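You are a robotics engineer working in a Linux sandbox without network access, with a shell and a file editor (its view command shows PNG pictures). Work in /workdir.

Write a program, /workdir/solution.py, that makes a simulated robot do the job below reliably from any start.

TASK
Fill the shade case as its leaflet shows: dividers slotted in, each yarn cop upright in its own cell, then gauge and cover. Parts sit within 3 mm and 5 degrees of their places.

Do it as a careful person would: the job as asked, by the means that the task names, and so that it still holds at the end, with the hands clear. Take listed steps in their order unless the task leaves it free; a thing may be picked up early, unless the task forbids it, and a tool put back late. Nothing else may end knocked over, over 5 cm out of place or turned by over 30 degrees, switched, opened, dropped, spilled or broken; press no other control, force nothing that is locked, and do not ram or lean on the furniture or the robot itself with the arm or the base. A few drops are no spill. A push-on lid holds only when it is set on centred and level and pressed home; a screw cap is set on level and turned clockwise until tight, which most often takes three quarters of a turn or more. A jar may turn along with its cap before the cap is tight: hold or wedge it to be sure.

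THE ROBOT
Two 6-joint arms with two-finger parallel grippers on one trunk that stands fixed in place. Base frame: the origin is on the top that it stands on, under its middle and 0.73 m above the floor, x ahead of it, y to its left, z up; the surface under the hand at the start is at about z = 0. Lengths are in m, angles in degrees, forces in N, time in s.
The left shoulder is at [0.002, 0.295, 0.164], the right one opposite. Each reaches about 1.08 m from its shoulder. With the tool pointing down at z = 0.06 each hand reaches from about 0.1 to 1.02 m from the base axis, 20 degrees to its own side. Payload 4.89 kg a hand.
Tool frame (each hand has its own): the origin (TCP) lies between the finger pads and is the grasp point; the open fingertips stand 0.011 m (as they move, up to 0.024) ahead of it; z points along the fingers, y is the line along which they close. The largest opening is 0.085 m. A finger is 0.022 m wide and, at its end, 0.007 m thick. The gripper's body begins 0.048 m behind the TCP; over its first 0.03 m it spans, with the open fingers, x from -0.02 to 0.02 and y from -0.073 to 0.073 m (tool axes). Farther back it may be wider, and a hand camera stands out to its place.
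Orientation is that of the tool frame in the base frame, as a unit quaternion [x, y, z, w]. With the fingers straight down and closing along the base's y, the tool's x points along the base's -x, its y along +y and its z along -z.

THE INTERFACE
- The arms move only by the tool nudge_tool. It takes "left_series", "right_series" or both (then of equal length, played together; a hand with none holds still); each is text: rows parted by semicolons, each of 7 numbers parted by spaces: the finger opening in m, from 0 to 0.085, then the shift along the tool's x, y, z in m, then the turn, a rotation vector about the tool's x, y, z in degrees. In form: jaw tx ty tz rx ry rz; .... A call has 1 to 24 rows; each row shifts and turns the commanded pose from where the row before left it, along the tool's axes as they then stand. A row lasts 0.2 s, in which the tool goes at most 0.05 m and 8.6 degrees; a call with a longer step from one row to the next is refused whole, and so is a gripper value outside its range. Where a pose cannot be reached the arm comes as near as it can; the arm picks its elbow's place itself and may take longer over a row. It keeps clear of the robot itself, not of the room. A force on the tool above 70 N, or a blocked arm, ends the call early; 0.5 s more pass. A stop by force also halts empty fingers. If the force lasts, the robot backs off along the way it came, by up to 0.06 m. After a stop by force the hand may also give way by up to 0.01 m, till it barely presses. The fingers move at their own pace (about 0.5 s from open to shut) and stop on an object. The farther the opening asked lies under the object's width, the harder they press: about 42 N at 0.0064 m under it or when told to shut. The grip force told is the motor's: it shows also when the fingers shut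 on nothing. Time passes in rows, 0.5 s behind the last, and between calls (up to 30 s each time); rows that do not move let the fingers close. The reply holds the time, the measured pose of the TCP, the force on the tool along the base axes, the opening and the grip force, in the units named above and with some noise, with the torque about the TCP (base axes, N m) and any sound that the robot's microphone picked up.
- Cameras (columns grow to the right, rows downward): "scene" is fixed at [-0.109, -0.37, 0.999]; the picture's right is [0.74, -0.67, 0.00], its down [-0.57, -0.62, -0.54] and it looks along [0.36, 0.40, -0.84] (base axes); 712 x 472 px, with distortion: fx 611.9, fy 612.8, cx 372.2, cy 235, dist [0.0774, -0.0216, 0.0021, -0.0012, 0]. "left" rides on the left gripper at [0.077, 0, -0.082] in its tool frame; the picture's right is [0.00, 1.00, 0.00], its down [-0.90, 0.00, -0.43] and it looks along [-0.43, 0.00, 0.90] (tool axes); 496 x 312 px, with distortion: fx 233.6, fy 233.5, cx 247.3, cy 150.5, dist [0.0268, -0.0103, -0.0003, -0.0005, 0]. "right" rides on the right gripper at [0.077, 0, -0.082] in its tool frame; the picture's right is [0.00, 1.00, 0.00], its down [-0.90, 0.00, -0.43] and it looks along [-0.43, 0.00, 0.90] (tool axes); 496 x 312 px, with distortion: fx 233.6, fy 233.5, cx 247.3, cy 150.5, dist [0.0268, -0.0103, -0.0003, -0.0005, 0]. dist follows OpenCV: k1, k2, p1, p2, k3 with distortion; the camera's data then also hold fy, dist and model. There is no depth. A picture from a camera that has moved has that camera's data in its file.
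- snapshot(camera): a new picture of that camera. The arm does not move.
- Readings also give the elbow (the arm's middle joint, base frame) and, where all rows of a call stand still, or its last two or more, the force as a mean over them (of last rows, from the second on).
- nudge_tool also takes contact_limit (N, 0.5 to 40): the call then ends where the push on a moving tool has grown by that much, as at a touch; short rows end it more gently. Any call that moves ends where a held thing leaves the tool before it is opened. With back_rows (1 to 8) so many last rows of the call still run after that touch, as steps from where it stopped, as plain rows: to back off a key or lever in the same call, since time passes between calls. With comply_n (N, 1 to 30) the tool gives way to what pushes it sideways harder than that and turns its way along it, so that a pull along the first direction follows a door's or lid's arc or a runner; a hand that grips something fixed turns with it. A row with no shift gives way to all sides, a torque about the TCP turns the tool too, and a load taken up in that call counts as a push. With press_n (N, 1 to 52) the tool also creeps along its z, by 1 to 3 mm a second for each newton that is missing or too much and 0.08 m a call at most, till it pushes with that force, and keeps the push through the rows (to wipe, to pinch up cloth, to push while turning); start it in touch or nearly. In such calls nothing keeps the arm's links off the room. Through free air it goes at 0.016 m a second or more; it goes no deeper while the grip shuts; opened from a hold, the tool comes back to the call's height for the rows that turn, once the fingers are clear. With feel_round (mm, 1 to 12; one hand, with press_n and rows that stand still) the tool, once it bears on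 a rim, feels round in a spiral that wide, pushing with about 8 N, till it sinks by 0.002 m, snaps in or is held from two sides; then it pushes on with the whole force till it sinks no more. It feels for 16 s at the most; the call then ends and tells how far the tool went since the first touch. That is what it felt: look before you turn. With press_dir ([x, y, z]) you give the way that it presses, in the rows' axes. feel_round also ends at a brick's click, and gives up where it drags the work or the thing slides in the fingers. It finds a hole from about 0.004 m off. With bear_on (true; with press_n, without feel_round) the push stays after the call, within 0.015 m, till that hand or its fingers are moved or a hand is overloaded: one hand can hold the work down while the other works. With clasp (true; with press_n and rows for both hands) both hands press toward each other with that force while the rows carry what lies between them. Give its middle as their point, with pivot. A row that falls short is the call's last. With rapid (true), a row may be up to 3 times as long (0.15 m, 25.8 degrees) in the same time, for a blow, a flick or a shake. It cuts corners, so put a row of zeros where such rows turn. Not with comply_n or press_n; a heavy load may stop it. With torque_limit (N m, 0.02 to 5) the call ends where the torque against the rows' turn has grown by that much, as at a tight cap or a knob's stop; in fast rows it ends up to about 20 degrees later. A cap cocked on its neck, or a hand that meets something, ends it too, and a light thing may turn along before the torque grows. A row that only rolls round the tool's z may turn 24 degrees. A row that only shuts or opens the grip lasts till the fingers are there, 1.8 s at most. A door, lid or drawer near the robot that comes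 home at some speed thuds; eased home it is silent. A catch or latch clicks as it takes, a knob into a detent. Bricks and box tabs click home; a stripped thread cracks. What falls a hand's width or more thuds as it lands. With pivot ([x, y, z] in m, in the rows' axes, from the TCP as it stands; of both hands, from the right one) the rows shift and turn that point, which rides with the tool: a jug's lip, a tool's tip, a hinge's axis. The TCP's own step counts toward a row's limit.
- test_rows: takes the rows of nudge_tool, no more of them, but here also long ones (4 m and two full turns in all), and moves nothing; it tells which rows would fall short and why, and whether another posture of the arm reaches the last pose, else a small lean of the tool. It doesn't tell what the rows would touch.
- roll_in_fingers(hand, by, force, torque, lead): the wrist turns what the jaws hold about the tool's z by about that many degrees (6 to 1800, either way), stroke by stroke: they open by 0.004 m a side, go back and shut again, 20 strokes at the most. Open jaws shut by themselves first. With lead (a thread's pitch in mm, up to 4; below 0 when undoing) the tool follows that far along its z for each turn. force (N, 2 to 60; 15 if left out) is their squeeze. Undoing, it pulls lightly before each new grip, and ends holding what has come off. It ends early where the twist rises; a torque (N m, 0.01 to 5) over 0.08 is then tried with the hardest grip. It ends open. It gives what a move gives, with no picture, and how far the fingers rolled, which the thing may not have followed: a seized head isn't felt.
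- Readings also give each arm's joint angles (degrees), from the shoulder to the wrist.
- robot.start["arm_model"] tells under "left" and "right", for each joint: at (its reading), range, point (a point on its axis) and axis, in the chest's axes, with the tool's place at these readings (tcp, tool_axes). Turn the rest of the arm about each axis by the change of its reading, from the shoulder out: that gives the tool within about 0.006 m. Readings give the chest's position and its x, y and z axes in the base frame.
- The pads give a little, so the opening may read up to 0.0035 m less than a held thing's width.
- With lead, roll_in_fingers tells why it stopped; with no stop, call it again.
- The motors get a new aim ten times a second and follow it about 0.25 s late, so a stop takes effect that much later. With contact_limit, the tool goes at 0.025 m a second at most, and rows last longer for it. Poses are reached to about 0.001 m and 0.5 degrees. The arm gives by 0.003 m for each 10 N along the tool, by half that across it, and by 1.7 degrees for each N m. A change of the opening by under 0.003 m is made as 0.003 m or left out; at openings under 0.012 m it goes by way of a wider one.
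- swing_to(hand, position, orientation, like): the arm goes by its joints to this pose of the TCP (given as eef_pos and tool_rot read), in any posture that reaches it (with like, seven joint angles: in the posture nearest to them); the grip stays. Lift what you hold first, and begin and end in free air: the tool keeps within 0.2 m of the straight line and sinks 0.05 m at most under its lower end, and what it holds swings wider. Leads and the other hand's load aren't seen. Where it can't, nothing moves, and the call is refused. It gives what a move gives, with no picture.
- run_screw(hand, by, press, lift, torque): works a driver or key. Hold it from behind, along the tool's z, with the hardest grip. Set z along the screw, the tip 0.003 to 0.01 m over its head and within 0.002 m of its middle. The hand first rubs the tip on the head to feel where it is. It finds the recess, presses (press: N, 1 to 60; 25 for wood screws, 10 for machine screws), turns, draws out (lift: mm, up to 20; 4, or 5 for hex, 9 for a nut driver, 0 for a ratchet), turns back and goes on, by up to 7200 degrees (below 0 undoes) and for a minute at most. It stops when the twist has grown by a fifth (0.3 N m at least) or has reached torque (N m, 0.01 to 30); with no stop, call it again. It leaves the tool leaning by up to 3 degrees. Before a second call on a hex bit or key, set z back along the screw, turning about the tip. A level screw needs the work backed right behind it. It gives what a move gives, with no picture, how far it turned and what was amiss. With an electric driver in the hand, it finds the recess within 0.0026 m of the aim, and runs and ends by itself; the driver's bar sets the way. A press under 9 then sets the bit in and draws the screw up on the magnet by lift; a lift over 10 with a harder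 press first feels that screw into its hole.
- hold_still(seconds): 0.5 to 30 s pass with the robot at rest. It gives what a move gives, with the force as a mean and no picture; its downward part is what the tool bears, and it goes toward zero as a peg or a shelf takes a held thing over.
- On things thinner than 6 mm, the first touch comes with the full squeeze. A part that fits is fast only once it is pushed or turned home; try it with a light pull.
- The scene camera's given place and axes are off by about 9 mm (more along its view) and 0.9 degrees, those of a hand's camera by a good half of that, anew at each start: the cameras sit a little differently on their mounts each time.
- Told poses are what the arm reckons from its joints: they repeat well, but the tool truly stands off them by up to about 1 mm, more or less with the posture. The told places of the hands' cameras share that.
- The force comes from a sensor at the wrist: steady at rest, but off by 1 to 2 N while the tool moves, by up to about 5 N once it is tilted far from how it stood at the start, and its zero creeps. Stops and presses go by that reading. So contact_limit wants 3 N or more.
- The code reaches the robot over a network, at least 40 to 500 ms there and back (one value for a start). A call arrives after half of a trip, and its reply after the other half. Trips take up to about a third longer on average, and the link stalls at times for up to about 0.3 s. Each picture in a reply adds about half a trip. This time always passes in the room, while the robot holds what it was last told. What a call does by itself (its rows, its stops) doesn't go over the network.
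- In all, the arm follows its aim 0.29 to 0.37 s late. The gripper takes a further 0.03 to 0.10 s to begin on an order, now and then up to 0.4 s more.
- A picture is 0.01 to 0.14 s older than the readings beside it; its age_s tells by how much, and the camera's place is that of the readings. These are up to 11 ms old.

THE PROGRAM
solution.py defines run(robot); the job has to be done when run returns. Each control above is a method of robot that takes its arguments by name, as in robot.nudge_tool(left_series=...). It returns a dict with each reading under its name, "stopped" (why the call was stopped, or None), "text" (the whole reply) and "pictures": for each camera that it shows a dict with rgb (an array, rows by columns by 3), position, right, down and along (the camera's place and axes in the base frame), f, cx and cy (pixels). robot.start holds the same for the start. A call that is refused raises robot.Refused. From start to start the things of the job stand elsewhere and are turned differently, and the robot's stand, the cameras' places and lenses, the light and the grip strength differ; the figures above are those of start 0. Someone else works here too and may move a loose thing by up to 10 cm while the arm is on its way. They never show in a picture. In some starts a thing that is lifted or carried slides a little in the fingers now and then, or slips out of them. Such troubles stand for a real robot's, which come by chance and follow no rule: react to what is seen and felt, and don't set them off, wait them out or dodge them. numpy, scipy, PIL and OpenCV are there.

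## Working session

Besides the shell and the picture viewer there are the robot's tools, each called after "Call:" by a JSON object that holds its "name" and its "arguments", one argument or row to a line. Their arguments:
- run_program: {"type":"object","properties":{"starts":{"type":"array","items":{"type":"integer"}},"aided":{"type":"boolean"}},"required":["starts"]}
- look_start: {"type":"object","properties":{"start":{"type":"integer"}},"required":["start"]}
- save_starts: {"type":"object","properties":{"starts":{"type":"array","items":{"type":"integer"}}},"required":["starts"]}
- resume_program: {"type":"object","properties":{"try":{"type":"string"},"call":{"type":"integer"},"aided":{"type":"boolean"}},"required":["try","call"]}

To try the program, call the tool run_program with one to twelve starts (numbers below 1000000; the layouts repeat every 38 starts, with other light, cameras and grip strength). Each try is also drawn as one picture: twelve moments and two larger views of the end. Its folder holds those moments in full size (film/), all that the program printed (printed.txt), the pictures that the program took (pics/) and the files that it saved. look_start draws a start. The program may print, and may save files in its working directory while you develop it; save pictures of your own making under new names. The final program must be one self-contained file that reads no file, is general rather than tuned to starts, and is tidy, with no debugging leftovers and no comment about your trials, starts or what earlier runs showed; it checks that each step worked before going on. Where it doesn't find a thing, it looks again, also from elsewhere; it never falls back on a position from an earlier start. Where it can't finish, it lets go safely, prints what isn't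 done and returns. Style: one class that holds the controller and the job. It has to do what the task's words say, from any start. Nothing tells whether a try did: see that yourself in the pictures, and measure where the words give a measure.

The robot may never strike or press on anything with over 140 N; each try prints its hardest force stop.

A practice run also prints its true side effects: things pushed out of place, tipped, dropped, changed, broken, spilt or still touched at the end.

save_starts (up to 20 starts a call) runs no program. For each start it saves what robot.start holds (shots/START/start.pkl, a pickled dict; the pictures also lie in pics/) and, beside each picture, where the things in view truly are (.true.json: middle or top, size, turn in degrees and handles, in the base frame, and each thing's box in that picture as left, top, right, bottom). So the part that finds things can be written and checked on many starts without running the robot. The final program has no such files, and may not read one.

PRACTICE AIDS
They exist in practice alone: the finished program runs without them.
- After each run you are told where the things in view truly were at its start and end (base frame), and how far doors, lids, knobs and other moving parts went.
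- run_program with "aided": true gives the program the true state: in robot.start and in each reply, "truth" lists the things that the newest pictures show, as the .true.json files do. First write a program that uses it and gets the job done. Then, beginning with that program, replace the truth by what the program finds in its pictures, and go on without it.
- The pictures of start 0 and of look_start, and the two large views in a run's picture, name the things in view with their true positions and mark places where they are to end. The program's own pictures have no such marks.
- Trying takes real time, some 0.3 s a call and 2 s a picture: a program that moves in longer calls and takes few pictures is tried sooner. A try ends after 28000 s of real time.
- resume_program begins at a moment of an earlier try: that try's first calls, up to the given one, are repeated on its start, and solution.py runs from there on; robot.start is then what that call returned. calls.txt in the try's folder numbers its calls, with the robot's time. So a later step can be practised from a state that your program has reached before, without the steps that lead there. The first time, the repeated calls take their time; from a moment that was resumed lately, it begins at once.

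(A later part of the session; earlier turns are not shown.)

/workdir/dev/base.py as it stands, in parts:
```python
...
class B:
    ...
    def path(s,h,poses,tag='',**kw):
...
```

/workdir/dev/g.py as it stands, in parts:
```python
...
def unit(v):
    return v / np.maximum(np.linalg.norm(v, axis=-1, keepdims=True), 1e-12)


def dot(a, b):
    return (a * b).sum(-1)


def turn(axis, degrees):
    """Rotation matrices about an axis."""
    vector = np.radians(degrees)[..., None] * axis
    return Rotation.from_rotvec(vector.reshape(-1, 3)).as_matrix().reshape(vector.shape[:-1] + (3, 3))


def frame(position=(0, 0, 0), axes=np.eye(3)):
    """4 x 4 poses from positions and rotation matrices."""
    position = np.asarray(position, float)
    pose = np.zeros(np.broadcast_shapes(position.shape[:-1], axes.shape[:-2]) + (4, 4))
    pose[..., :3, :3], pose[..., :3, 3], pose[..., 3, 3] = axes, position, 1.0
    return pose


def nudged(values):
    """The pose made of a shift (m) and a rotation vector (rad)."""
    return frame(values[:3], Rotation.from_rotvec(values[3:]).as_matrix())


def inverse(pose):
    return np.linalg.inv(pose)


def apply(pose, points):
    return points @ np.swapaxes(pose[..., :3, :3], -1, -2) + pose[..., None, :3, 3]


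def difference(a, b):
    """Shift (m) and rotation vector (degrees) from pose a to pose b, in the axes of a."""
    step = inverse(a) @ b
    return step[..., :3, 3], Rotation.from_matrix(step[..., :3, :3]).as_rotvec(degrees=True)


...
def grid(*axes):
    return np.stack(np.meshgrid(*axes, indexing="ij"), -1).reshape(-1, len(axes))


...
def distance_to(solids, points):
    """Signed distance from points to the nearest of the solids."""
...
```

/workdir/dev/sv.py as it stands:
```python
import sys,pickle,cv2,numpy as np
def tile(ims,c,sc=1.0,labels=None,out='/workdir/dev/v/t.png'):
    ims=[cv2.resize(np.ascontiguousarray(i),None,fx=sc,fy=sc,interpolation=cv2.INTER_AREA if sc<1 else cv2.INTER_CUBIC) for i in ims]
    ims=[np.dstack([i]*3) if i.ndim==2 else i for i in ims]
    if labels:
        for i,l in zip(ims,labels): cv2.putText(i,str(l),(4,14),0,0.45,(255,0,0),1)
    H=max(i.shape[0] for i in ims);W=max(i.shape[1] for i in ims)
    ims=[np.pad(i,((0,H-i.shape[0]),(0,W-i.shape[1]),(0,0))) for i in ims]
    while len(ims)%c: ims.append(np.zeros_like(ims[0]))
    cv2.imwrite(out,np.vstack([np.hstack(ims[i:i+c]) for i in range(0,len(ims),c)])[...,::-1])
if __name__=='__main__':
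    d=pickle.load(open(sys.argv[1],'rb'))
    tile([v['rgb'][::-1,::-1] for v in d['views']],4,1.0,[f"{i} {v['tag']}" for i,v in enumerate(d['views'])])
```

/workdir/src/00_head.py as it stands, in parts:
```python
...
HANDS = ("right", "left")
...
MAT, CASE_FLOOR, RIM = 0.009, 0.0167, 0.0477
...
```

Call:
{"name": "run_program", "arguments": {
  "starts": [6,2,20,28,32,36,29,19,23,35,12,21],
  "aided": true
}}

```text
start 6: the program ran to its end; ended at 61 s after 40 calls; force stops 0; side effects: none; picture: runs/012_start6/film.png
truly, at the start (base frame, m): long divider middle [0.225, 0.32, 0.026], turned -90.0 degrees; long divider middle [0.275, 0.32, 0.026], turned -90.0 degrees; short divider middle [0.42, -0.12, 0.026], turned 0.0 degrees; short divider middle [0.42, -0.16, 0.026], turned 0.0 degrees; short divider middle [0.42, -0.2, 0.026], turned 0.0 degrees; red yarn cop middle [0.407, -0.388, 0.044], turned -89.0 degrees; pink yarn cop middle [0.243, -0.188, 0.044], turned 62.0 degrees; orange yarn cop middle [0.132, 0.043, 0.018], turned 88.0 degrees; yellow yarn cop middle [0.534, -0.026, 0.044], turned -176.0 degrees; green yarn cop middle [0.164, -0.371, 0.038], turned 99.0 degrees; teal yarn cop middle [0.527, -0.152, 0.044], turned -4.0 degrees; blue yarn cop middle [0.2, -0.05, 0.044], turned -40.0 degrees; purple yarn cop middle [0.523, -0.288, 0.044], turned -154.0 degrees; white yarn cop middle [0.204, -0.126, 0.044], turned 147.0 degrees; grey yarn cop middle [0.411, -0.236, 0.044], turned 170.0 degrees; brown yarn cop middle [0.525, -0.352, 0.044], turned 105.0 degrees
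truly, at the end (base frame, m): long divider middle [0.225, 0.32, 0.026], turned -90.0 degrees; long divider middle [0.275, 0.32, 0.026], turned -90.0 degrees; short divider middle [0.42, -0.12, 0.026], turned 0.0 degrees; short divider middle [0.42, -0.16, 0.026], turned 0.0 degrees; short divider middle [0.42, -0.2, 0.026], turned 0.0 degrees; red yarn cop middle [0.407, -0.388, 0.044], turned -89.0 degrees; pink yarn cop middle [0.243, -0.188, 0.044], turned 62.0 degrees; orange yarn cop middle [0.132, 0.043, 0.018], turned 88.0 degrees; yellow yarn cop middle [0.534, -0.026, 0.044], turned -176.0 degrees; green yarn cop middle [0.164, -0.371, 0.038], turned 99.0 degrees; teal yarn cop middle [0.527, -0.152, 0.044], turned -4.0 degrees; blue yarn cop middle [0.2, -0.05, 0.044], turned -40.0 degrees; purple yarn cop middle [0.523, -0.288, 0.044], turned -154.0 degrees; white yarn cop middle [0.204, -0.126, 0.044], turned 147.0 degrees; grey yarn cop middle [0.411, -0.236, 0.044], turned 170.0 degrees; brown yarn cop middle [0.525, -0.352, 0.044], turned 105.0 degrees

start 2: the program ran to its end; ended at 52 s after 40 calls; force stops 0; side effects: none; picture: runs/012_start2/film.png
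truly, at the start (base frame, m): long divider middle [0.225, 0.32, 0.026], turned -90.0 degrees; long divider middle [0.275, 0.32, 0.026], turned -90.0 degrees; short divider middle [0.42, -0.12, 0.026], turned 0.0 degrees; short divider middle [0.42, -0.16, 0.026], turned 0.0 degrees; short divider middle [0.42, -0.2, 0.026], turned 0.0 degrees; red yarn cop middle [0.493, -0.072, 0.044], turned 53.0 degrees; pink yarn cop middle [0.415, -0.253, 0.044], turned -74.0 degrees; orange yarn cop middle [0.195, -0.352, 0.044], turned -169.0 degrees; yellow yarn cop middle [0.443, -0.446, 0.018], turned -3.0 degrees; green yarn cop middle [0.274, -0.258, 0.044], turned -61.0 degrees; teal yarn cop middle [0.505, -0.366, 0.044], turned -175.0 degrees; blue yarn cop middle [0.354, -0.277, 0.044], turned 109.0 degrees; purple yarn cop middle [0.124, -0.018, 0.018], turned 91.0 degrees; white yarn cop middle [0.227, -0.125, 0.044], turned 161.0 degrees; grey yarn cop middle [0.207, 0.127, 0.044], turned 106.0 degrees; brown yarn cop middle [0.492, -0.26, 0.044], turned -23.0 degrees
truly, at the end (base frame, m): long divider middle [0.225, 0.32, 0.026], turned -90.0 degrees; long divider middle [0.275, 0.32, 0.026], turned -90.0 degrees; short divider middle [0.42, -0.12, 0.026], turned 0.0 degrees; short divider middle [0.42, -0.16, 0.026], turned 0.0 degrees; short divider middle [0.42, -0.2, 0.026], turned 0.0 degrees; red yarn cop middle [0.493, -0.072, 0.044], turned 53.0 degrees; pink yarn cop middle [0.415, -0.253, 0.044], turned -74.0 degrees; orange yarn cop middle [0.195, -0.352, 0.044], turned -169.0 degrees; yellow yarn cop middle [0.443, -0.446, 0.018], turned -3.0 degrees; green yarn cop middle [0.274, -0.258, 0.044], turned -61.0 degrees; teal yarn cop middle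 [0.505, -0.366, 0.044], turned -175.0 degrees; blue yarn cop middle [0.354, -0.277, 0.044], turned 109.0 degrees; purple yarn cop middle [0.124, -0.018, 0.018], turned 91.0 degrees; white yarn cop middle [0.227, -0.125, 0.044], turned 161.0 degrees; grey yarn cop middle [0.207, 0.127, 0.044], turned 106.0 degrees; brown yarn cop middle [0.492, -0.26, 0.044], turned -23.0 degrees

start 20: the program ran to its end; ended at 59 s after 40 calls; force stops 0; side effects: none; picture: runs/012_start20/film.png
truly, at the start (base frame, m): long divider middle [0.225, 0.27, 0.026], turned -90.0 degrees; long divider middle [0.275, 0.27, 0.026], turned -90.0 degrees; short divider middle [0.42, -0.17, 0.026], turned 0.0 degrees; short divider middle [0.42, -0.21, 0.026], turned 0.0 degrees; short divider middle [0.42, -0.25, 0.026], turned 0.0 degrees; red yarn cop middle [0.264, -0.34, 0.044], turned 72.0 degrees; pink yarn cop middle [0.134, 0.128, 0.018], turned -88.0 degrees; orange yarn cop middle [0.256, -0.218, 0.044], turned 25.0 degrees; yellow yarn cop middle [0.523, -0.084, 0.044], turned -13.0 degrees; green yarn cop middle [0.244, -0.492, 0.018], turned -180.0 degrees; teal yarn cop middle [0.204, -0.378, 0.044], turned 106.0 degrees; blue yarn cop middle [0.187, 0.028, 0.044], turned -124.0 degrees; purple yarn cop middle [0.193, -0.058, 0.044], turned -113.0 degrees; white yarn cop middle [0.497, -0.42, 0.044], turned -4.0 degrees; grey yarn cop middle [0.404, -0.303, 0.044], turned -104.0 degrees; brown yarn cop middle [0.535, -0.322, 0.044], turned 174.0 degrees
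truly, at the end (base frame, m): long divider middle [0.225, 0.27, 0.026], turned -90.0 degrees; long divider middle [0.275, 0.27, 0.026], turned -90.0 degrees; short divider middle [0.42, -0.17, 0.026], turned 0.0 degrees; short divider middle [0.42, -0.21, 0.026], turned 0.0 degrees; short divider middle [0.42, -0.25, 0.026], turned 0.0 degrees; red yarn cop middle [0.264, -0.34, 0.044], turned 72.0 degrees; pink yarn cop middle [0.134, 0.128, 0.018], turned -88.0 degrees; orange yarn cop middle [0.256, -0.218, 0.044], turned 25.0 degrees; yellow yarn cop middle [0.523, -0.084, 0.044], turned -13.0 degrees; green yarn cop middle [0.244, -0.492, 0.018], turned -180.0 degrees; teal yarn cop middle [0.204, -0.378, 0.044], turned 106.0 degrees; blue yarn cop middle [0.187, 0.028, 0.044], turned -124.0 degrees; purple yarn cop middle [0.193, -0.058, 0.044], turned -113.0 degrees; white yarn cop middle [0.497, -0.42, 0.044], turned -4.0 degrees; grey yarn cop middle [0.404, -0.303, 0.044], turned -104.0 degrees; brown yarn cop middle [0.535, -0.322, 0.044], turned 174.0 degrees

start 28: the program ran to its end; ended at 55 s after 40 calls; force stops 0; side effects: none; picture: runs/012_start28/film.png
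truly, at the start (base frame, m): long divider middle [0.225, 0.32, 0.026], turned -90.0 degrees; long divider middle [0.275, 0.32, 0.026], turned -90.0 degrees; short divider middle [0.42, -0.12, 0.026], turned 0.0 degrees; short divider middle [0.42, -0.16, 0.026], turned 0.0 degrees; short divider middle [0.42, -0.2, 0.026], turned 0.0 degrees; red yarn cop middle [0.304, -0.324, 0.044], turned 43.0 degrees; pink yarn cop middle [0.227, -0.26, 0.044], turned 7.0 degrees; yellow yarn cop middle [0.333, -0.25, 0.044], turned -41.0 degrees; green yarn cop middle [0.213, -0.386, 0.044], turned 5.0 degrees; teal yarn cop middle [0.122, -0.175, 0.018], turned 86.0 degrees; blue yarn cop middle [0.19, -0.023, 0.044], turned -141.0 degrees; purple yarn cop middle [0.496, -0.038, 0.044], turned -150.0 degrees; white yarn cop middle [0.534, -0.24, 0.044], turned 99.0 degrees; grey yarn cop middle [0.491, -0.337, 0.044], turned -137.0 degrees; brown yarn cop middle [0.329, -0.446, 0.018], turned 1.0 degrees; black yarn cop middle [0.122, -0.294, 0.018], turned -87.0 degrees
truly, at the end (base frame, m): long divider middle [0.225, 0.32, 0.026], turned -90.0 degrees; long divider middle [0.275, 0.32, 0.026], turned -90.0 degrees; short divider middle [0.42, -0.12, 0.026], turned 0.0 degrees; short divider middle [0.42, -0.16, 0.026], turned 0.0 degrees; short divider middle [0.42, -0.2, 0.026], turned 0.0 degrees; red yarn cop middle [0.304, -0.324, 0.044], turned 43.0 degrees; pink yarn cop middle [0.227, -0.26, 0.044], turned 7.0 degrees; orange yarn cop middle [0.194, 0.085, 0.044], turned 156.0 degrees; yellow yarn cop middle [0.333, -0.25, 0.044], turned -41.0 degrees; green yarn cop middle [0.213, -0.386, 0.044], turned 5.0 degrees; teal yarn cop middle [0.122, -0.175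, 0.018], turned 86.0 degrees; blue yarn cop middle [0.19, -0.023, 0.044], turned -141.0 degrees; purple yarn cop middle [0.496, -0.038, 0.044], turned -150.0 degrees; white yarn cop middle [0.534, -0.24, 0.044], turned 99.0 degrees; grey yarn cop middle [0.491, -0.337, 0.044], turned -137.0 degrees; brown yarn cop middle [0.329, -0.446, 0.018], turned 1.0 degrees

start 32: the program ran to its end; ended at 63 s after 40 calls; force stops 0; side effects: none; picture: runs/012_start32/film.png
truly, at the start (base frame, m): long divider middle [0.225, 0.32, 0.026], turned -90.0 degrees; long divider middle [0.275, 0.32, 0.026], turned -90.0 degrees; short divider middle [0.42, -0.12, 0.026], turned 0.0 degrees; short divider middle [0.42, -0.16, 0.026], turned 0.0 degrees; short divider middle [0.42, -0.2, 0.026], turned 0.0 degrees; red yarn cop middle [0.379, -0.36, 0.044], turned -46.0 degrees; pink yarn cop middle [0.5, -0.07, 0.044], turned 116.0 degrees; orange yarn cop middle [0.497, -0.341, 0.044], turned 17.0 degrees; yellow yarn cop middle [0.239, -0.283, 0.044], turned -165.0 degrees; green yarn cop middle [0.128, -0.317, 0.018], turned -89.0 degrees; teal yarn cop middle [0.492, -0.245, 0.044], turned 5.0 degrees; blue yarn cop middle [0.2, 0.004, 0.044], turned -170.0 degrees; purple yarn cop middle [0.125, -0.1, 0.018], turned 92.0 degrees; white yarn cop middle [0.238, -0.362, 0.044], turned -22.0 degrees; grey yarn cop middle [0.35, -0.251, 0.044], turned -94.0 degrees; brown yarn cop middle [0.126, -0.228, 0.018], turned 93.0 degrees
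truly, at the end (base frame, m): long divider middle [0.225, 0.32, 0.026], turned -90.0 degrees; long divider middle [0.275, 0.32, 0.026], turned -90.0 degrees; short divider middle [0.42, -0.12, 0.026], turned 0.0 degrees; short divider middle [0.42, -0.16, 0.026], turned 0.0 degrees; short divider middle [0.42, -0.2, 0.026], turned 0.0 degrees; red yarn cop middle [0.379, -0.36, 0.044], turned -46.0 degrees; pink yarn cop middle [0.5, -0.07, 0.044], turned 116.0 degrees; orange yarn cop middle [0.497, -0.341, 0.044], turned 17.0 degrees; yellow yarn cop middle [0.239, -0.283, 0.044], turned -165.0 degrees; green yarn cop middle [0.128, -0.317, 0.018], turned -89.0 degrees; teal yarn cop middle [0.492, -0.245, 0.044], turned 5.0 degrees; blue yarn cop middle [0.2, 0.004, 0.044], turned -170.0 degrees; purple yarn cop middle [0.125, -0.1, 0.018], turned 92.0 degrees; white yarn cop middle [0.238, -0.362, 0.044], turned -22.0 degrees; grey yarn cop middle [0.35, -0.251, 0.044], turned -94.0 degrees; brown yarn cop middle [0.126, -0.228, 0.018], turned 93.0 degrees

start 36: the program ran to its end; ended at 54 s after 40 calls; force stops 0; side effects: none; picture: runs/012_start36/film.png
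truly, at the start (base frame, m): long divider middle [0.225, 0.32, 0.026], turned -90.0 degrees; long divider middle [0.275, 0.32, 0.026], turned -90.0 degrees; short divider middle [0.42, -0.12, 0.026], turned 0.0 degrees; short divider middle [0.42, -0.16, 0.026], turned 0.0 degrees; short divider middle [0.42, -0.2, 0.026], turned 0.0 degrees; red yarn cop middle [0.19, -0.357, 0.044], turned 91.0 degrees; pink yarn cop middle [0.315, 0.194, 0.044], turned 76.0 degrees; orange yarn cop middle [0.139, 0.079, 0.018], turned -91.0 degrees; yellow yarn cop middle [0.515, 0.039, 0.044], turned -117.0 degrees; green yarn cop middle [0.204, -0.118, 0.044], turned -4.0 degrees; teal yarn cop middle [0.543, -0.239, 0.044], turned 91.0 degrees; blue yarn cop middle [0.259, -0.11, 0.044], turned -172.0 degrees; purple yarn cop middle [0.502, -0.354, 0.044], turned -167.0 degrees; white yarn cop middle [0.364, -0.242, 0.044], turned -12.0 degrees; grey yarn cop middle [0.187, 0.004, 0.044], turned 173.0 degrees; brown yarn cop middle [0.123, -0.293, 0.018], turned -88.0 degrees
truly, at the end (base frame, m): long divider middle [0.225, 0.32, 0.026], turned -90.0 degrees; long divider middle [0.275, 0.32, 0.026], turned -90.0 degrees; short divider middle [0.42, -0.12, 0.026], turned 0.0 degrees; short divider middle [0.42, -0.16, 0.026], turned 0.0 degrees; short divider middle [0.42, -0.2, 0.026], turned 0.0 degrees; red yarn cop middle [0.19, -0.357, 0.044], turned 91.0 degrees; pink yarn cop middle [0.315, 0.194, 0.044], turned 76.0 degrees; orange yarn cop middle [0.139, 0.079, 0.018], turned -91.0 degrees; yellow yarn cop middle [0.515, 0.039, 0.044], turned -117.0 degrees; green yarn cop middle [0.204, -0.118, 0.044], turned -4.0 degrees; teal yarn cop middle [0.543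, -0.239, 0.044], turned 91.0 degrees; blue yarn cop middle [0.259, -0.11, 0.044], turned -172.0 degrees; purple yarn cop middle [0.502, -0.354, 0.044], turned -167.0 degrees; white yarn cop middle [0.364, -0.242, 0.044], turned -12.0 degrees; grey yarn cop middle [0.187, 0.004, 0.044], turned 173.0 degrees; brown yarn cop middle [0.123, -0.293, 0.018], turned -88.0 degrees

start 29: the program ran to its end; ended at 70 s after 40 calls; force stops 0; side effects: none; picture: runs/012_start29/film.png
truly, at the start (base frame, m): long divider middle [0.225, 0.32, 0.026], turned -90.0 degrees; long divider middle [0.275, 0.32, 0.026], turned -90.0 degrees; short divider middle [0.42, -0.12, 0.026], turned 0.0 degrees; short divider middle [0.42, -0.16, 0.026], turned 0.0 degrees; short divider middle [0.42, -0.2, 0.026], turned 0.0 degrees; red yarn cop middle [0.222, -0.232, 0.044], turned -110.0 degrees; pink yarn cop middle [0.2, -0.047, 0.044], turned -86.0 degrees; orange yarn cop middle [0.26, -0.363, 0.044], turned 81.0 degrees; yellow yarn cop middle [0.491, 0.008, 0.044], turned 93.0 degrees; green yarn cop middle [0.377, -0.342, 0.044], turned 175.0 degrees; teal yarn cop middle [0.5, -0.058, 0.044], turned -94.0 degrees; blue yarn cop middle [0.193, 0.033, 0.044], turned -118.0 degrees; purple yarn cop middle [0.198, -0.455, 0.018], turned -179.0 degrees; white yarn cop middle [0.388, -0.45, 0.018], turned 177.0 degrees; grey yarn cop middle [0.405, -0.28, 0.044], turned 12.0 degrees; brown yarn cop middle [0.48, -0.453, 0.018], turned -5.0 degrees
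truly, at the end (base frame, m): long divider middle [0.225, 0.32, 0.026], turned -90.0 degrees; long divider middle [0.275, 0.32, 0.026], turned -90.0 degrees; short divider middle [0.42, -0.12, 0.026], turned 0.0 degrees; short divider middle [0.42, -0.16, 0.026], turned 0.0 degrees; short divider middle [0.42, -0.2, 0.026], turned 0.0 degrees; red yarn cop middle [0.222, -0.232, 0.044], turned -110.0 degrees; pink yarn cop middle [0.2, -0.047, 0.044], turned -86.0 degrees; orange yarn cop middle [0.26, -0.363, 0.044], turned 81.0 degrees; yellow yarn cop middle [0.491, 0.008, 0.044], turned 93.0 degrees; green yarn cop middle [0.377, -0.342, 0.044], turned 175.0 degrees; teal yarn cop middle [0.5, -0.058, 0.044], turned -94.0 degrees; blue yarn cop middle [0.193, 0.033, 0.044], turned -118.0 degrees; purple yarn cop middle [0.198, -0.455, 0.018], turned -179.0 degrees; white yarn cop middle [0.388, -0.45, 0.018], turned 177.0 degrees; grey yarn cop middle [0.405, -0.28, 0.044], turned 12.0 degrees; brown yarn cop middle [0.48, -0.453, 0.018], turned -5.0 degrees

start 19: the program ran to its end; ended at 71 s after 38 calls; force stops 0; side effects: none; picture: runs/012_start19/film.png
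truly, at the start (base frame, m): long divider middle [0.225, 0.22, 0.026], turned -90.0 degrees; long divider middle [0.275, 0.22, 0.026], turned -90.0 degrees; short divider middle [0.42, -0.22, 0.026], turned 0.0 degrees; short divider middle [0.42, -0.26, 0.026], turned 0.0 degrees; short divider middle [0.42, -0.3, 0.026], turned 0.0 degrees; red yarn cop middle [0.359, -0.353, 0.044], turned -90.0 degrees; pink yarn cop middle [0.138, -0.13, 0.018], turned -89.0 degrees; orange yarn cop middle [0.14, -0.066, 0.018], turned -90.0 degrees; yellow yarn cop middle [0.257, -0.354, 0.044], turned -16.0 degrees; green yarn cop middle [0.218, -0.213, 0.044], turned -166.0 degrees; teal yarn cop middle [0.483, -0.138, 0.044], turned -133.0 degrees; blue yarn cop middle [0.355, -0.549, 0.018], turned -176.0 degrees; white yarn cop middle [0.487, -0.538, 0.018], turned -180.0 degrees; grey yarn cop middle [0.539, -0.404, 0.044], turned -30.0 degrees; brown yarn cop middle [0.18, -0.551, 0.018], turned -3.0 degrees; black yarn cop middle [0.344, -0.417, 0.044], turned 53.0 degrees
truly, at the end (base frame, m): long divider middle [0.225, 0.22, 0.026], turned -90.0 degrees; long divider middle [0.275, 0.22, 0.026], turned -90.0 degrees; short divider middle [0.42, -0.22, 0.026], turned 0.0 degrees; short divider middle [0.42, -0.26, 0.026], turned 0.0 degrees; short divider middle [0.42, -0.3, 0.026], turned 0.0 degrees; red yarn cop middle [0.359, -0.353, 0.044], turned -90.0 degrees; pink yarn cop middle [0.138, -0.13, 0.018], turned -89.0 degrees; orange yarn cop middle [0.14, -0.066, 0.018], turned -90.0 degrees; yellow yarn cop middle [0.257, -0.354, 0.044], turned -16.0 degrees; green yarn cop middle [0.218, -0.213, 0.044], turned -166.0 degrees; teal yarn cop middle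 [0.483, -0.138, 0.044], turned -133.0 degrees; blue yarn cop middle [0.355, -0.549, 0.018], turned -176.0 degrees; purple yarn cop middle [0.197, -0.314, 0.044], turned -31.0 degrees; white yarn cop middle [0.487, -0.538, 0.018], turned -180.0 degrees; grey yarn cop middle [0.539, -0.404, 0.044], turned -30.0 degrees; brown yarn cop middle [0.18, -0.551, 0.018], turned -3.0 degrees
case none

start 23: the program ran to its end; ended at 58 s after 40 calls; force stops 0; side effects: none; picture: runs/012_start23/film.png
truly, at the start (base frame, m): long divider middle [0.176, 0.27, 0.026], turned -90.0 degrees; long divider middle [0.226, 0.27, 0.026], turned -90.0 degrees; short divider middle [0.371, -0.17, 0.026], turned 0.0 degrees; short divider middle [0.371, -0.21, 0.026], turned 0.0 degrees; short divider middle [0.371, -0.25, 0.026], turned 0.0 degrees; red yarn cop middle [0.224, -0.26, 0.044], turned -130.0 degrees; pink yarn cop middle [0.25, -0.36, 0.044], turned 69.0 degrees; orange yarn cop middle [0.33, -0.288, 0.044], turned 80.0 degrees; yellow yarn cop middle [0.487, -0.235, 0.044], turned 168.0 degrees; green yarn cop middle [0.191, -0.329, 0.027], turned -63.0 degrees; teal yarn cop middle [0.312, -0.397, 0.044], turned -5.0 degrees; blue yarn cop middle [0.14, 0.049, 0.044], turned 132.0 degrees; white yarn cop middle [0.395, -0.437, 0.044], turned -177.0 degrees; grey yarn cop middle [0.478, -0.114, 0.044], turned 108.0 degrees; brown yarn cop middle [0.47, -0.329, 0.044], turned 180.0 degrees; black yarn cop middle [0.08, -0.123, 0.018], turned -92.0 degrees
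truly, at the end (base frame, m): long divider middle [0.176, 0.27, 0.026], turned -90.0 degrees; long divider middle [0.226, 0.27, 0.026], turned -90.0 degrees; short divider middle [0.371, -0.17, 0.026], turned 0.0 degrees; short divider middle [0.371, -0.21, 0.026], turned 0.0 degrees; short divider middle [0.371, -0.25, 0.026], turned 0.0 degrees; red yarn cop middle [0.224, -0.26, 0.044], turned -130.0 degrees; pink yarn cop middle [0.25, -0.36, 0.044], turned 69.0 degrees; orange yarn cop middle [0.33, -0.288, 0.044], turned 80.0 degrees; yellow yarn cop middle [0.487, -0.235, 0.044], turned 168.0 degrees; green yarn cop middle [0.191, -0.329, 0.027], turned -63.0 degrees; teal yarn cop middle [0.312, -0.397, 0.044], turned -5.0 degrees; blue yarn cop middle [0.14, 0.049, 0.044], turned 132.0 degrees; purple yarn cop middle [0.152, -0.281, 0.044], turned -106.0 degrees; white yarn cop middle [0.396, -0.437, 0.044], turned -177.0 degrees; grey yarn cop middle [0.478, -0.114, 0.044], turned 108.0 degrees; brown yarn cop middle [0.47, -0.329, 0.044], turned 180.0 degrees

start 35: the program ran to its end; ended at 55 s after 40 calls; force stops 0; side effects: none; picture: runs/012_start35/film.png
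truly, at the start (base frame, m): long divider middle [0.225, 0.32, 0.026], turned -90.0 degrees; long divider middle [0.275, 0.32, 0.026], turned -90.0 degrees; short divider middle [0.42, -0.12, 0.026], turned 0.0 degrees; short divider middle [0.42, -0.16, 0.026], turned 0.0 degrees; short divider middle [0.42, -0.2, 0.026], turned 0.0 degrees; red yarn cop middle [0.293, -0.381, 0.044], turned -11.0 degrees; pink yarn cop middle [0.225, -0.367, 0.044], turned -166.0 degrees; orange yarn cop middle [0.244, -0.193, 0.044], turned -88.0 degrees; yellow yarn cop middle [0.213, -0.046, 0.044], turned 69.0 degrees; green yarn cop middle [0.362, -0.345, 0.044], turned 128.0 degrees; teal yarn cop middle [0.515, -0.313, 0.044], turned 152.0 degrees; blue yarn cop middle [0.123, 0.031, 0.035], turned -112.0 degrees; purple yarn cop middle [0.259, -0.25, 0.044], turned 105.0 degrees; white yarn cop middle [0.435, -0.305, 0.044], turned -22.0 degrees; grey yarn cop middle [0.301, -0.114, 0.044], turned -102.0 degrees; brown yarn cop middle [0.532, -0.238, 0.044], turned 27.0 degrees
truly, at the end (base frame, m): long divider middle [0.225, 0.32, 0.026], turned -90.0 degrees; long divider middle [0.275, 0.32, 0.026], turned -90.0 degrees; short divider middle [0.42, -0.12, 0.026], turned 0.0 degrees; short divider middle [0.42, -0.16, 0.026], turned 0.0 degrees; short divider middle [0.42, -0.2, 0.026], turned 0.0 degrees; red yarn cop middle [0.293, -0.381, 0.044], turned -11.0 degrees; pink yarn cop middle [0.225, -0.367, 0.044], turned -166.0 degrees; orange yarn cop middle [0.244, -0.193, 0.044], turned -88.0 degrees; yellow yarn cop middle [0.213, -0.046, 0.044], turned 69.0 degrees; green yarn cop middle [0.362, -0.345, 0.044], turned 128.0 degrees; teal yarn cop middle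 [0.515, -0.313, 0.044], turned 152.0 degrees; blue yarn cop middle [0.123, 0.031, 0.035], turned -112.0 degrees; purple yarn cop middle [0.259, -0.25, 0.044], turned 105.0 degrees; white yarn cop middle [0.435, -0.305, 0.044], turned -22.0 degrees; grey yarn cop middle [0.301, -0.114, 0.044], turned -102.0 degrees; brown yarn cop middle [0.532, -0.238, 0.044], turned 27.0 degrees

start 12: the program ran to its end; ended at 55 s after 40 calls; force stops 0; side effects: none; picture: runs/012_start12/film.png
truly, at the start (base frame, m): long divider middle [0.225, 0.32, 0.026], turned -90.0 degrees; long divider middle [0.275, 0.32, 0.026], turned -90.0 degrees; short divider middle [0.42, -0.12, 0.026], turned 0.0 degrees; short divider middle [0.42, -0.16, 0.026], turned 0.0 degrees; short divider middle [0.42, -0.2, 0.026], turned 0.0 degrees; red yarn cop middle [0.535, -0.237, 0.044], turned -168.0 degrees; orange yarn cop middle [0.488, -0.022, 0.044], turned -122.0 degrees; yellow yarn cop middle [0.304, -0.139, 0.044], turned 150.0 degrees; green yarn cop middle [0.519, -0.346, 0.044], turned -73.0 degrees; teal yarn cop middle [0.424, -0.277, 0.044], turned 26.0 degrees; blue yarn cop middle [0.21, -0.276, 0.044], turned -93.0 degrees; purple yarn cop middle [0.298, -0.271, 0.044], turned -90.0 degrees; white yarn cop middle [0.216, -0.449, 0.018], turned -176.0 degrees; grey yarn cop middle [0.422, -0.449, 0.018], turned -1.0 degrees; brown yarn cop middle [0.366, -0.389, 0.044], turned 170.0 degrees; brass wraps gauge middle [0.33, 0.34, 0.032], turned -90.0 degrees
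truly, at the end (base frame, m): long divider middle [0.225, 0.32, 0.026], turned -90.0 degrees; long divider middle [0.275, 0.32, 0.026], turned -90.0 degrees; short divider middle [0.42, -0.12, 0.026], turned 0.0 degrees; short divider middle [0.42, -0.16, 0.026], turned 0.0 degrees; short divider middle [0.42, -0.2, 0.026], turned 0.0 degrees; red yarn cop middle [0.535, -0.237, 0.044], turned -168.0 degrees; pink yarn cop middle [0.23, -0.135, 0.044], turned -90.0 degrees; orange yarn cop middle [0.488, -0.022, 0.044], turned -122.0 degrees; yellow yarn cop middle [0.304, -0.139, 0.044], turned 150.0 degrees; green yarn cop middle [0.519, -0.346, 0.044], turned -73.0 degrees; teal yarn cop middle [0.424, -0.277, 0.044], turned 26.0 degrees; blue yarn cop middle [0.21, -0.276, 0.044], turned -93.0 degrees; purple yarn cop middle [0.298, -0.271, 0.044], turned -90.0 degrees; white yarn cop middle [0.216, -0.449, 0.018], turned -176.0 degrees; grey yarn cop middle [0.422, -0.449, 0.018], turned -1.0 degrees; brown yarn cop middle [0.366, -0.389, 0.044], turned 170.0 degrees

start 21: the program ran to its end; ended at 75 s after 40 calls; force stops 0; side effects: none; picture: runs/012_start21/film.png
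truly, at the start (base frame, m): long divider middle [0.225, 0.32, 0.026], turned -90.0 degrees; long divider middle [0.275, 0.32, 0.026], turned -90.0 degrees; short divider middle [0.42, -0.12, 0.026], turned 0.0 degrees; short divider middle [0.42, -0.16, 0.026], turned 0.0 degrees; short divider middle [0.42, -0.2, 0.026], turned 0.0 degrees; red yarn cop middle [0.127, -0.224, 0.018], turned 88.0 degrees; pink yarn cop middle [0.219, -0.151, 0.044], turned 92.0 degrees; orange yarn cop middle [0.136, -0.098, 0.018], turned -88.0 degrees; yellow yarn cop middle [0.522, -0.326, 0.044], turned -169.0 degrees; green yarn cop middle [0.205, -0.373, 0.044], turned 163.0 degrees; teal yarn cop middle [0.554, -0.208, 0.044], turned -93.0 degrees; blue yarn cop middle [0.216, -0.298, 0.044], turned -75.0 degrees; purple yarn cop middle [0.419, -0.245, 0.044], turned 119.0 degrees; white yarn cop middle [0.278, -0.165, 0.044], turned 82.0 degrees; grey yarn cop middle [0.519, -0.016, 0.044], turned -143.0 degrees; brown yarn cop middle [0.478, -0.446, 0.018], turned 3.0 degrees
truly, at the end (base frame, m): long divider middle [0.225, 0.32, 0.026], turned -90.0 degrees; long divider middle [0.275, 0.32, 0.026], turned -90.0 degrees; short divider middle [0.42, -0.12, 0.026], turned 0.0 degrees; short divider middle [0.42, -0.16, 0.026], turned 0.0 degrees; short divider middle [0.42, -0.2, 0.026], turned 0.0 degrees; red yarn cop middle [0.127, -0.224, 0.018], turned 88.0 degrees; pink yarn cop middle [0.219, -0.151, 0.044], turned 92.0 degrees; orange yarn cop middle [0.136, -0.098, 0.018], turned -88.0 degrees; yellow yarn cop middle [0.522, -0.326, 0.044], turned -169.0 degrees; green yarn cop middle [0.205, -0.373, 0.044], turned 163.0 degrees; teal yarn cop middle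 [0.554, -0.208, 0.044], turned -93.0 degrees; blue yarn cop middle [0.216, -0.298, 0.044], turned -75.0 degrees; purple yarn cop middle [0.419, -0.245, 0.044], turned 119.0 degrees; white yarn cop middle [0.278, -0.165, 0.044], turned 82.0 degrees; grey yarn cop middle [0.519, -0.016, 0.044], turned -143.0 degrees; brown yarn cop middle [0.478, -0.446, 0.018], turned 3.0 degrees
```

```bash
cd /workdir; cat > src/20_image.py <<'E'


# ---------------------------------------------------------------- pictures

def project(view, points, pose=None):
    """The pixels at which points appear; far outside the picture for points behind the camera."""
    pose = view.pose if pose is None else pose
    local = (points - pose[:3, 3]) @ pose[:3, :3]
    depth = np.maximum(local[..., 2], 1e-4)
    x, y = local[..., 0] / depth, local[..., 1] / depth
    k1, k2, p1, p2 = view.dist[:4]
    r2 = np.minimum(x * x + y * y, 3.0)
    radial = 1 + k1 * r2 + k2 * r2 * r2
    bent = np.stack([x * radial + 2 * p1 * x * y + p2 * (r2 + 2 * np.minimum(x * x, 3)),
                     y * radial + 2 * p2 * x * y + p1 * (r2 + 2 * np.minimum(y * y, 3))], -1)
    return np.clip(view.centre + view.focal * bent, -2000, 2000)


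def sight_lines(view, pixels):
    matrix = np.array([[view.focal[0], 0, view.centre[0]], [0, view.focal[1], view.centre[1]], [0, 0, 1]])
    flat = cv2.undistortPoints(np.asarray(pixels, float).reshape(-1, 1, 2), matrix, view.dist)[:, 0]
    return unit(np.c_[flat, np.ones(len(flat))]) @ view.pose[:3, :3].T


def sample(image, pixels, mode=cv2.INTER_LINEAR):
    flat = pixels.reshape(-1, 2).astype(np.float32)
    padded = np.concatenate([flat, np.zeros((-len(flat) % 256 + 256, 2), np.float32)]).reshape(-1, 256, 2)
    values = cv2.remap(image, padded, None, mode, borderMode=cv2.BORDER_REPLICATE)
    return values.reshape((-1,) + image.shape[2:])[:len(flat)].reshape(pixels.shape[:-1] + image.shape[2:])


def robot_depth(view):
    """For each pixel, how far the camera sees before the robot itself is in the way."""
    height, width = view.rgb.shape[:2]
    lines = sight_lines(view, grid(np.arange(1.5, height, 4), np.arange(1.5, width, 4))[:, ::-1])
    centres, radii = view.robot[:, :3] - view.pose[:3, 3], view.robot[:, 3] + 0.001
    apart = np.linalg.norm(centres, axis=1) > radii + 0.012
    along = lines @ centres[apart].T
    inside = radii[apart] ** 2 - dot(centres, centres)[apart] + along ** 2
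    depth = np.where((inside > 0) & (along > 0), along - 0.7 * np.sqrt(np.abs(inside)), 9.0).min(1)
    return cv2.resize(depth.reshape(-1, len(range(1, width, 4))).astype(np.float32), (width, height),
                      interpolation=cv2.INTER_NEAREST)


def in_sight(view, points, solids=()):
    """Which points the picture shows, with neither the robot nor one of the solids before them."""
    pixels = project(view, points)
    back = view.pose[:3, 3] - points
    seen = ((pixels > 2) & (pixels < np.array(view.rgb.shape[1::-1]) - 3)).all(-1)
    seen &= sample(view.depth, pixels, cv2.INTER_NEAREST) > np.linalg.norm(back, axis=-1)
    if solids:
        steps = np.r_[np.arange(0.006, 0.05, 0.004), np.arange(0.05, 0.15, 0.01)][:, None, None]
        seen[seen] = distance_to(solids, points[seen] + steps * unit(back[seen])).min(0) > 0
    return seen


def tones(view, reference):
    """Lightness, red-green and yellow-blue of each pixel against a reference colour, as logarithms."""
    red, green, blue = np.moveaxis(np.log(view.rgb / np.float32(reference) + np.float32(0.08)), -1, 0)
    return np.dstack([(red + green + blue) / 3 - 0.077, red - green, (red + green) / 2 - blue]).astype(np.float32)


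def from_above(views, feature, height, area, cell):
    """The mean of a feature over the views, as a map of the level plane at that height."""
    xs, ys = np.arange(area[0], area[1], cell), np.arange(area[2], area[3], cell)
    points = grid(xs, ys, [height]).reshape(len(xs), len(ys), 3)
    total, count = 0.0, 0.0
    for view in views:
        seen = in_sight(view, points)
        total, count = total + seen * sample(feature(view), project(view, points)), count + seen
    return Record(values=(total / np.maximum(count, 1)).astype(np.float32), points=points, cell=cell)


def best_matches(plan, pattern, radius, yaws, count=1):
    """The best places, as (score, pose), for a pattern of weights that is given as a function of its own x and y."""
    steps = np.arange(-int(radius / plan.cell), int(radius / plan.cell) + 1) * plan.cell
    spots = grid(steps, steps, [0.0])
    best, best_yaw = np.full(plan.values.shape, -np.inf), np.zeros(plan.values.shape)
    for yaw in yaws:
        weights = pattern(*np.abs(spots @ turn(Z, yaw)).T[:2]).reshape(len(steps), -1)
        weights = np.where(weights > 0, weights / weights[weights > 0].sum(), weights / max(-weights[weights < 0].sum(), 1))
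        score = cv2.filter2D(plan.values, -1, weights.astype(np.float32), borderType=cv2.BORDER_CONSTANT)
        best_yaw, best = np.where(score > best, yaw, best_yaw), np.maximum(score, best)
    matches = []
    for _ in range(count):
        index = np.unravel_index(best.argmax(), best.shape)
        matches.append((best[index], frame(plan.points[index], turn(Z, best_yaw[index]))))
        along, across = np.moveaxis(np.abs(apply(inverse(matches[-1][1]), plan.points)), -1, 0)[:2]
        best[(along < radius) & (across < 0.015)] = -np.inf
    return matches


def find_steps(image, pixels, normals, reach):
    """Where the image falls most steeply along each normal: the offset in pixels, and by how much."""
    offsets = np.arange(-reach - 1.5, reach + 1.6, 0.5)
    spots = pixels[:, None] + offsets[:, None] * normals[:, None]
    along = (normals[:, ::-1] * [1, -1])[:, None]
    profile = sum(sample(image, spots + k * along, cv2.INTER_CUBIC) for k in (-1, 0, 1)) / 3
    fall, offsets = profile[:, :-2] - profile[:, 2:], offsets[1:-1]
    peak = (fall[:, 1:-1] >= fall[:, :-2]) & (fall[:, 1:-1] >= fall[:, 2:])
    best = np.argmax(peak * fall[:, 1:-1] * np.exp(-0.5 * (offsets[1:-1] / reach) ** 2), 1)
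    rows = np.arange(len(fall))
    before, top, after = fall[rows, best], fall[rows, best + 1], fall[rows, best + 2]
    shift = 0.25 * (before - after) / np.minimum(before - 2 * top + after, -1e-9)
    return offsets[best + 1] + np.clip(shift, -0.5, 0.5), top * peak[rows, best]


def fit_edges(views, edges, place, spread, reaches):
    """Moves a model until its edges lie on those in the pictures.

    place(values, view) gives the poses of the model and of the camera; edges(view, pose) gives, for each kind of
    edge, an image that falls across it, the least fall that counts, its points on the model and their normals in
    the picture. spread tells how far each value is expected from zero. Returns the values and the share of the
    edge points that were met.
    """
    values = np.zeros(len(spread) + 1)
    spread = np.r_[spread, 0.5]
    for reach in reaches:
        found, tried = [], 0
        for view in views:
            pose, camera = place(values, view)
            moved = Record(**{**vars(view), "pose": camera})
            for image, least, points, normals in edges(moved, pose):
                pixels = project(moved, apply(pose, points))
                offsets, falls = find_steps(image, pixels, normals, reach)
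                good = falls > least
                found.append((view, points[good], (pixels + offsets[:, None] * normals)[good], normals[good]))
                tried += len(points)
        if sum(len(points) for _, points, _, _ in found) < 8:
            return values[:-1], 0.0

        def misses(trial):
            poses = {id(view): place(trial, view) for view in views}
            return np.concatenate([dot(pixels - project(view, apply(poses[id(view)][0], points), poses[id(view)][1]), normals)
                                   - trial[-1] for view, points, pixels, normals in found])

        scale = max(0.35, reach / 5)
        for _ in range(3):
            miss = misses(values)
            slopes = np.stack([(misses(values + step) - miss) / 0.01 for step in np.diag(0.01 * spread)], 1)
            weights = 1 / (scale ** 2 + miss ** 2) / 4
            values = values - spread * np.linalg.solve(slopes.T * weights @ slopes + np.eye(len(values)),
                                                       slopes.T @ (weights * miss) + values / spread)
    return values[:-1], (np.abs(misses(values)) < 1.0).sum() / tried


def edge_normals(view, pose, points, tangents, outward):
    """Normals in the picture for edge points of a model, pointing to the side of outward."""
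    pixels, ahead, aside = (project(view, apply(pose, points + 1e-4 * step)) for step in (0, tangents, outward))
    normals = unit((ahead - pixels)[:, ::-1] * [1, -1])
    return normals * np.sign(dot(aside - pixels, normals))[:, None]


def along_lines(lines):
    """Points, tangents and one more direction for lines given as (from, to, count, direction)."""
    rows = [(np.add(a, share * np.subtract(b, a)), unit(np.subtract(b, a)), direction)
            for a, b, count, direction in lines for share in (np.arange(count) + 0.5) / count]
    return [np.array(column, float) for column in zip(*rows)]
E
cat > src/30_case.py <<'E'


# ---------------------------------------------------------------- the case

def case_model():
    """Edges of the empty case with the way to their darker side: its outline, its inner rim, its grooves and slot."""
    back, front, side, inner_x, inner_y, groove, low = 0.0805, -0.097, 0.1056, 0.073, 0.098, 0.0024, RIM - 0.026
    outer = [((back, -0.1, RIM), (back, 0.1, RIM), 30, -X), ((front, -0.1, RIM), (front, 0.1, RIM), 30, X)]
    inner, upright, slot = [], [], []
    for s in (1, -1):
        outer.append(((-0.09, s * side, RIM), (0.075, s * side, RIM), 25, -s * Y))
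        inner += [((s * inner_x, c - 0.019, RIM), (s * inner_x, c + 0.019, RIM), 6, -s * X) for c in COLUMNS]
        inner += [((c - 0.019, s * inner_y, RIM), (c + 0.019, s * inner_y, RIM), 6, -s * Y) for c in ROWS]
        for t in (1, -1):
            upright += [((s * inner_x, c + t * groove, RIM - 0.003), (s * inner_x, c + t * groove, low), 4, -t * Y)
                        for c in (-0.05, 0, 0.05)]
            upright += [((c + t * groove, s * inner_y, RIM - 0.003), (c + t * groove, s * inner_y, low), 4, -t * X)
                        for c in (-0.025, 0.025)]
        slot += [((GAUGE_SLOT + s * 0.003, -0.032, RIM), (GAUGE_SLOT + s * 0.003, 0.032, RIM), 12, -s * X),
                 ((GAUGE_SLOT - 0.001, s * 0.0357, RIM), (GAUGE_SLOT + 0.001, s * 0.0357, RIM), 2, -s * Y)]
    return [along_lines(lines) for lines in (outer, inner, upright, slot)]


CASE_EDGES = case_model()


def case_edges(view, pose, solids=(), groups=(0, 1, 2, 3)):
    """The edges of the case that stand out in this view."""
    found = []
    for group in groups:
        points, tangents, dark = CASE_EDGES[group]
        back = apply(inverse(pose), view.pose[None, :3, 3]) - points
        facing = -np.sign(points) * (1 - np.abs(dark)) * [1, 1, 0] if group == 2 else dark
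        seen = (dot(back, facing) > (0.3, 0.1, 0.3, -9)[group] * back[:, 2]) & in_sight(view, apply(pose, points), solids)
        found.append((points[seen], edge_normals(view, pose, points[seen], tangents[seen], dark[seen])))
    return [(view.light, 0.012, *map(np.concatenate, zip(*found)))]


def find_case(view):
    """The rough pose of the case, as the darkest and reddest rectangle of its size, or None."""
    def pattern(x, y):
        beyond = np.maximum(x - 0.089, y - 0.106)
        return 1.0 * ((beyond < 0) & (beyond > -0.025)) - 1.0 * ((beyond > 0) & (beyond < 0.025))

    plan = from_above([view], lambda v: np.clip(2 * v.tones[..., 1] - v.tones[..., 0], 0, 0.8), RIM, (0.05, 0.7, -0.4, 0.45), 0.003)
    score, pose = best_matches(plan, pattern, 0.18, np.arange(-15, 16, 2.5))[0]
    return pose @ frame((0.008, 0, -RIM)) if score > 0.3 else None


def level_shift(values):
    """The pose made of a shift (m) and a turn about z (rad)."""
    return frame(values[:3], turn(Z, np.degrees(values[3])))


def fit_case_and_mount(views, case):
    """The case's pose and the camera's true place on its hand, from several views of one camera."""
    def place(values, view):
        return case @ level_shift(values), view.told @ nudged(values[4:10])

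    spread = [0.01, 0.01, 0.002, 0.03] + [0.005] * 3 + [0.01] * 3
    values, _ = fit_edges(views, lambda v, p: case_edges(v, p, groups=(0,)), place, spread, (12, 6))
    case, rough = case @ level_shift(values), values[4:10]
    values, met = fit_edges(views, case_edges, lambda v, view: place(v + np.r_[0, 0, 0, 0, rough, 0][:len(v)], view),
                            spread, (4, 2, 2, 1.5))
    return case @ level_shift(values), nudged(rough + values[4:10]), met
E
cat >> src/00_head.py <<'E'
ROWS, COLUMNS, GAUGE_SLOT = (0.05, 0.0, -0.05), (0.075, 0.025, -0.025, -0.075), -0.0846
E
cat > dev/off.py <<'E'
import sys,glob,pickle,time,os; sys.path.insert(0,'/workdir/dev')
src=''.join(open(f).read() for f in sorted(glob.glob('/workdir/src/*.py')))
open('/workdir/dev/g.py','w').write(src)
from g import *
from sv import tile
np.set_printoptions(suppress=True,precision=2,linewidth=200)
def surveys():
    for f in sorted(glob.glob('/workdir/runs/01[12]_start*/survey.pkl'),key=lambda f:int(f.split('start')[1].split('/')[0])):
        d=pickle.load(open(f,'rb')); d['views']=[Record(**v) for v in d['views']]; d['n']=int(f.split('start')[1].split('/')[0]); yield d
def prep(v):
    v.depth=robot_depth(v); v.light=((cv2.cvtColor(v.rgb,cv2.COLOR_RGB2GRAY)/np.float32(255))**2.2).astype('f4')
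    ref=np.median(v.rgb[v.depth>1],0); v.light/=np.float32((ref.mean()/255)**2.2*2.5); v.tones=tones(v,ref)
def yaw(T): return np.degrees(np.arctan2(T[1,0],T[0,0]))
E
cat > dev/t_case.py <<'E'
from off import *
out={}
for d in surveys():
    t=time.time()
    for v in d['views']: prep(v)
    c=find_case(d['views'][0]); s=f"{d['n']:3d} rough {(c[:2,3]-d['C'][:2])*1000} {yaw(c):.1f}"
    out[d['n']]={}
    for h in HANDS:
        V=[v for v in d['views'] if v.hand==h and v.tag=='case']
        c2,m,met=fit_case_and_mount(V,c); sh,ro=difference(np.eye(4),m); out[d['n']][h]=(c2,m)
        s+=f" | {(c2[:3,3]-d['C'])*1000} {yaw(c2):.2f} m {np.round(sh*1000,1)} {np.round(ro,1)} met {met:.2f}"
    print(s,round(time.time()-t,1))
pickle.dump(out,open('cal.pkl','wb'))
E
cd dev; python t_case.py
```

```text
  0 rough [ 5.39 -6.65] 2.5 | [ 0.45 -0.02  1.07] 0.27 m [ 1.9 -3.  -3.6] [-0.1 -0.1 -0.3] met 0.86 | [ 0.45 -1.03 -1.51] -1.06 m [-1.1 -1.3 -3.4] [-0.1  0.1  1.7] met 0.73 0.7
  2 rough [ 2.4 -8. ] 0.0 | [-1.04 -1.22  3.92] 0.03 m [ 8.2 -4.8 -4.6] [-1.7 -1.2  0.2] met 0.53 | [-2.11 -0.    2.13] -0.15 m [ 0.4  4.5 -2.7] [-0.1  0.8 -0.3] met 0.87 0.6
  5 rough [15.4  0. ] 0.0 | [9.89 0.05 4.94] -0.05 m [ 2.4  4.1 -3.8] [ 0.1 -0.4 -0.8] met 0.47 | [19.99  3.44  1.31] -0.14 m [-0.3  4.6  5. ] [-0.1  0.3  0.1] met 0.37 0.6
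  6 rough [-3.61  1.35] 2.5 | [-0.68  0.72  1.05] 0.17 m [-6.6  0.8 -6.3] [-0.5  0.1 -0.2] met 0.88 | [-1.23  1.14  1.85] -0.08 m [-3.9  0.4  5.8] [-0.  -0.2  0.1] met 0.80 0.7
 12 rough [  5.39 -10.65] 2.5 | [-1.9  -1.49  2.82] 0.72 m [  7.4 -10.3  -3.9] [-1.6 -0.6 -0.2] met 0.48 | [0.76 0.19 1.91] -0.08 m [ 4.4 -3.1 -0.6] [-0.4 -0.2  0.2] met 0.79 0.6
 13 rough [ 9.4 -4. ] 0.0 | [-0.42 -0.55  0.63] -0.21 m [ 4.3  1.1 -0.2] [ 0.2 -0.   0.4] met 0.79 | [-1.19 -1.19  1.6 ] -0.04 m [ 0.2  4.  -4.7] [ 0.2 -0.3  0.1] met 0.83 0.6
 14 rough [11.39 -7.65] 2.5 | [1.43 0.53 1.29] -0.68 m [ 5.1 -1.2 -3.1] [ 0.5 -0.1  0.3] met 0.82 | [0.3  1.08 1.14] -0.27 m [ 0.3 -1.7 -6.2] [-0.3  0.4 -0.1] met 0.88 0.6
 19 rough [11.39 -6.65] 2.5 | [ 0.07 -0.88  0.71] -0.16 m [ 0.9 -1.9  4.9] [0.4 0.7 0.1] met 0.79 | [19.94 -1.46  0.45] 2.57 m [ 2.1  6.1 -2.8] [-0.1 -1.  -0.3] met 0.27 0.5
 20 rough [ 5.4 -3. ] 0.0 | [-0.15  0.08  0.79] -0.27 m [-4.1  0.4 -2.8] [0.1 0.7 0.2] met 0.84 | [ 6.71 -2.44  3.26] -0.85 m [-9.4  0.2 -1.7] [-1.   0.2  1. ] met 0.54 0.6
 21 rough [ 5.39 -1.65] 2.5 | [0.72 0.53 1.16] 0.25 m [-0.2 -1.4  0.9] [-0.1 -0.   0.3] met 0.89 | [ 0.33 -0.09  1.57] 0.31 m [ 2.9 -0.4 -5.2] [-0.1 -0.3 -0.3] met 0.90 0.6
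 23 rough [12.4 -3. ] 0.0 | [-1.   -0.81  0.57] -0.05 m [-3.2 -1.9  0.4] [0.2 0.2 0.3] met 0.87 | [ 8.81  4.52 -0.78] -2.16 m [2.2 4.1 3.4] [-0.5 -0.4  1.8] met 0.38 0.6
 28 rough [ 2.39 -4.65] 2.5 | [-0.11 -0.83  0.9 ] 0.03 m [-2.2  1.2  5.1] [-0.1  0.4 -0.4] met 0.78 | [-1.58  0.03  1.43] -0.14 m [-0.7  4.2 -4.4] [-0.3  0.1  0. ] met 0.88 0.6
 29 rough [ 8.39 -7.65] 2.5 | [ 0.44 -0.15  0.68] 0.00 m [ 1.3 -6.6  5.9] [-0.5  0.5 -0.3] met 0.80 | [ 1.39 -0.38  0.52] -0.70 m [1.1 3.6 0.7] [ 0.1 -0.5  1.1] met 0.79 0.6
 32 rough [ 5.39 -1.65] 2.5 | [0.32 0.75 0.61] -0.41 m [ 1.2 -3.4 -1.2] [-0.4 -0.2  0.4] met 0.86 | [0.26 0.86 1.33] -0.38 m [-0.3 -0.9 -3.9] [-0.3 -0.3  0.1] met 0.87 0.6
 35 rough [-0.61 -1.65] 2.5 | [-1.64 -0.04  1.1 ] -0.10 m [ 2.2 -1.6 -1.5] [-0.6 -0.4  0.2] met 0.88 | [-1.03 -0.15  1.34] -0.22 m [-3.   0.4  2.4] [ 0.3  0.  -0.2] met 0.82 0.6
 36 rough [5.4 1. ] 0.0 | [-0.49 -0.28  0.9 ] 0.33 m [-1.4 -1.6 -7.2] [-0.1 -0.8 -0.5] met 0.85 | [-1.34 -0.48  1.32] 0.17 m [ 5.2 -2.5 -4.5] [ 0.1  0.  -0.4] met 0.79 0.6
```

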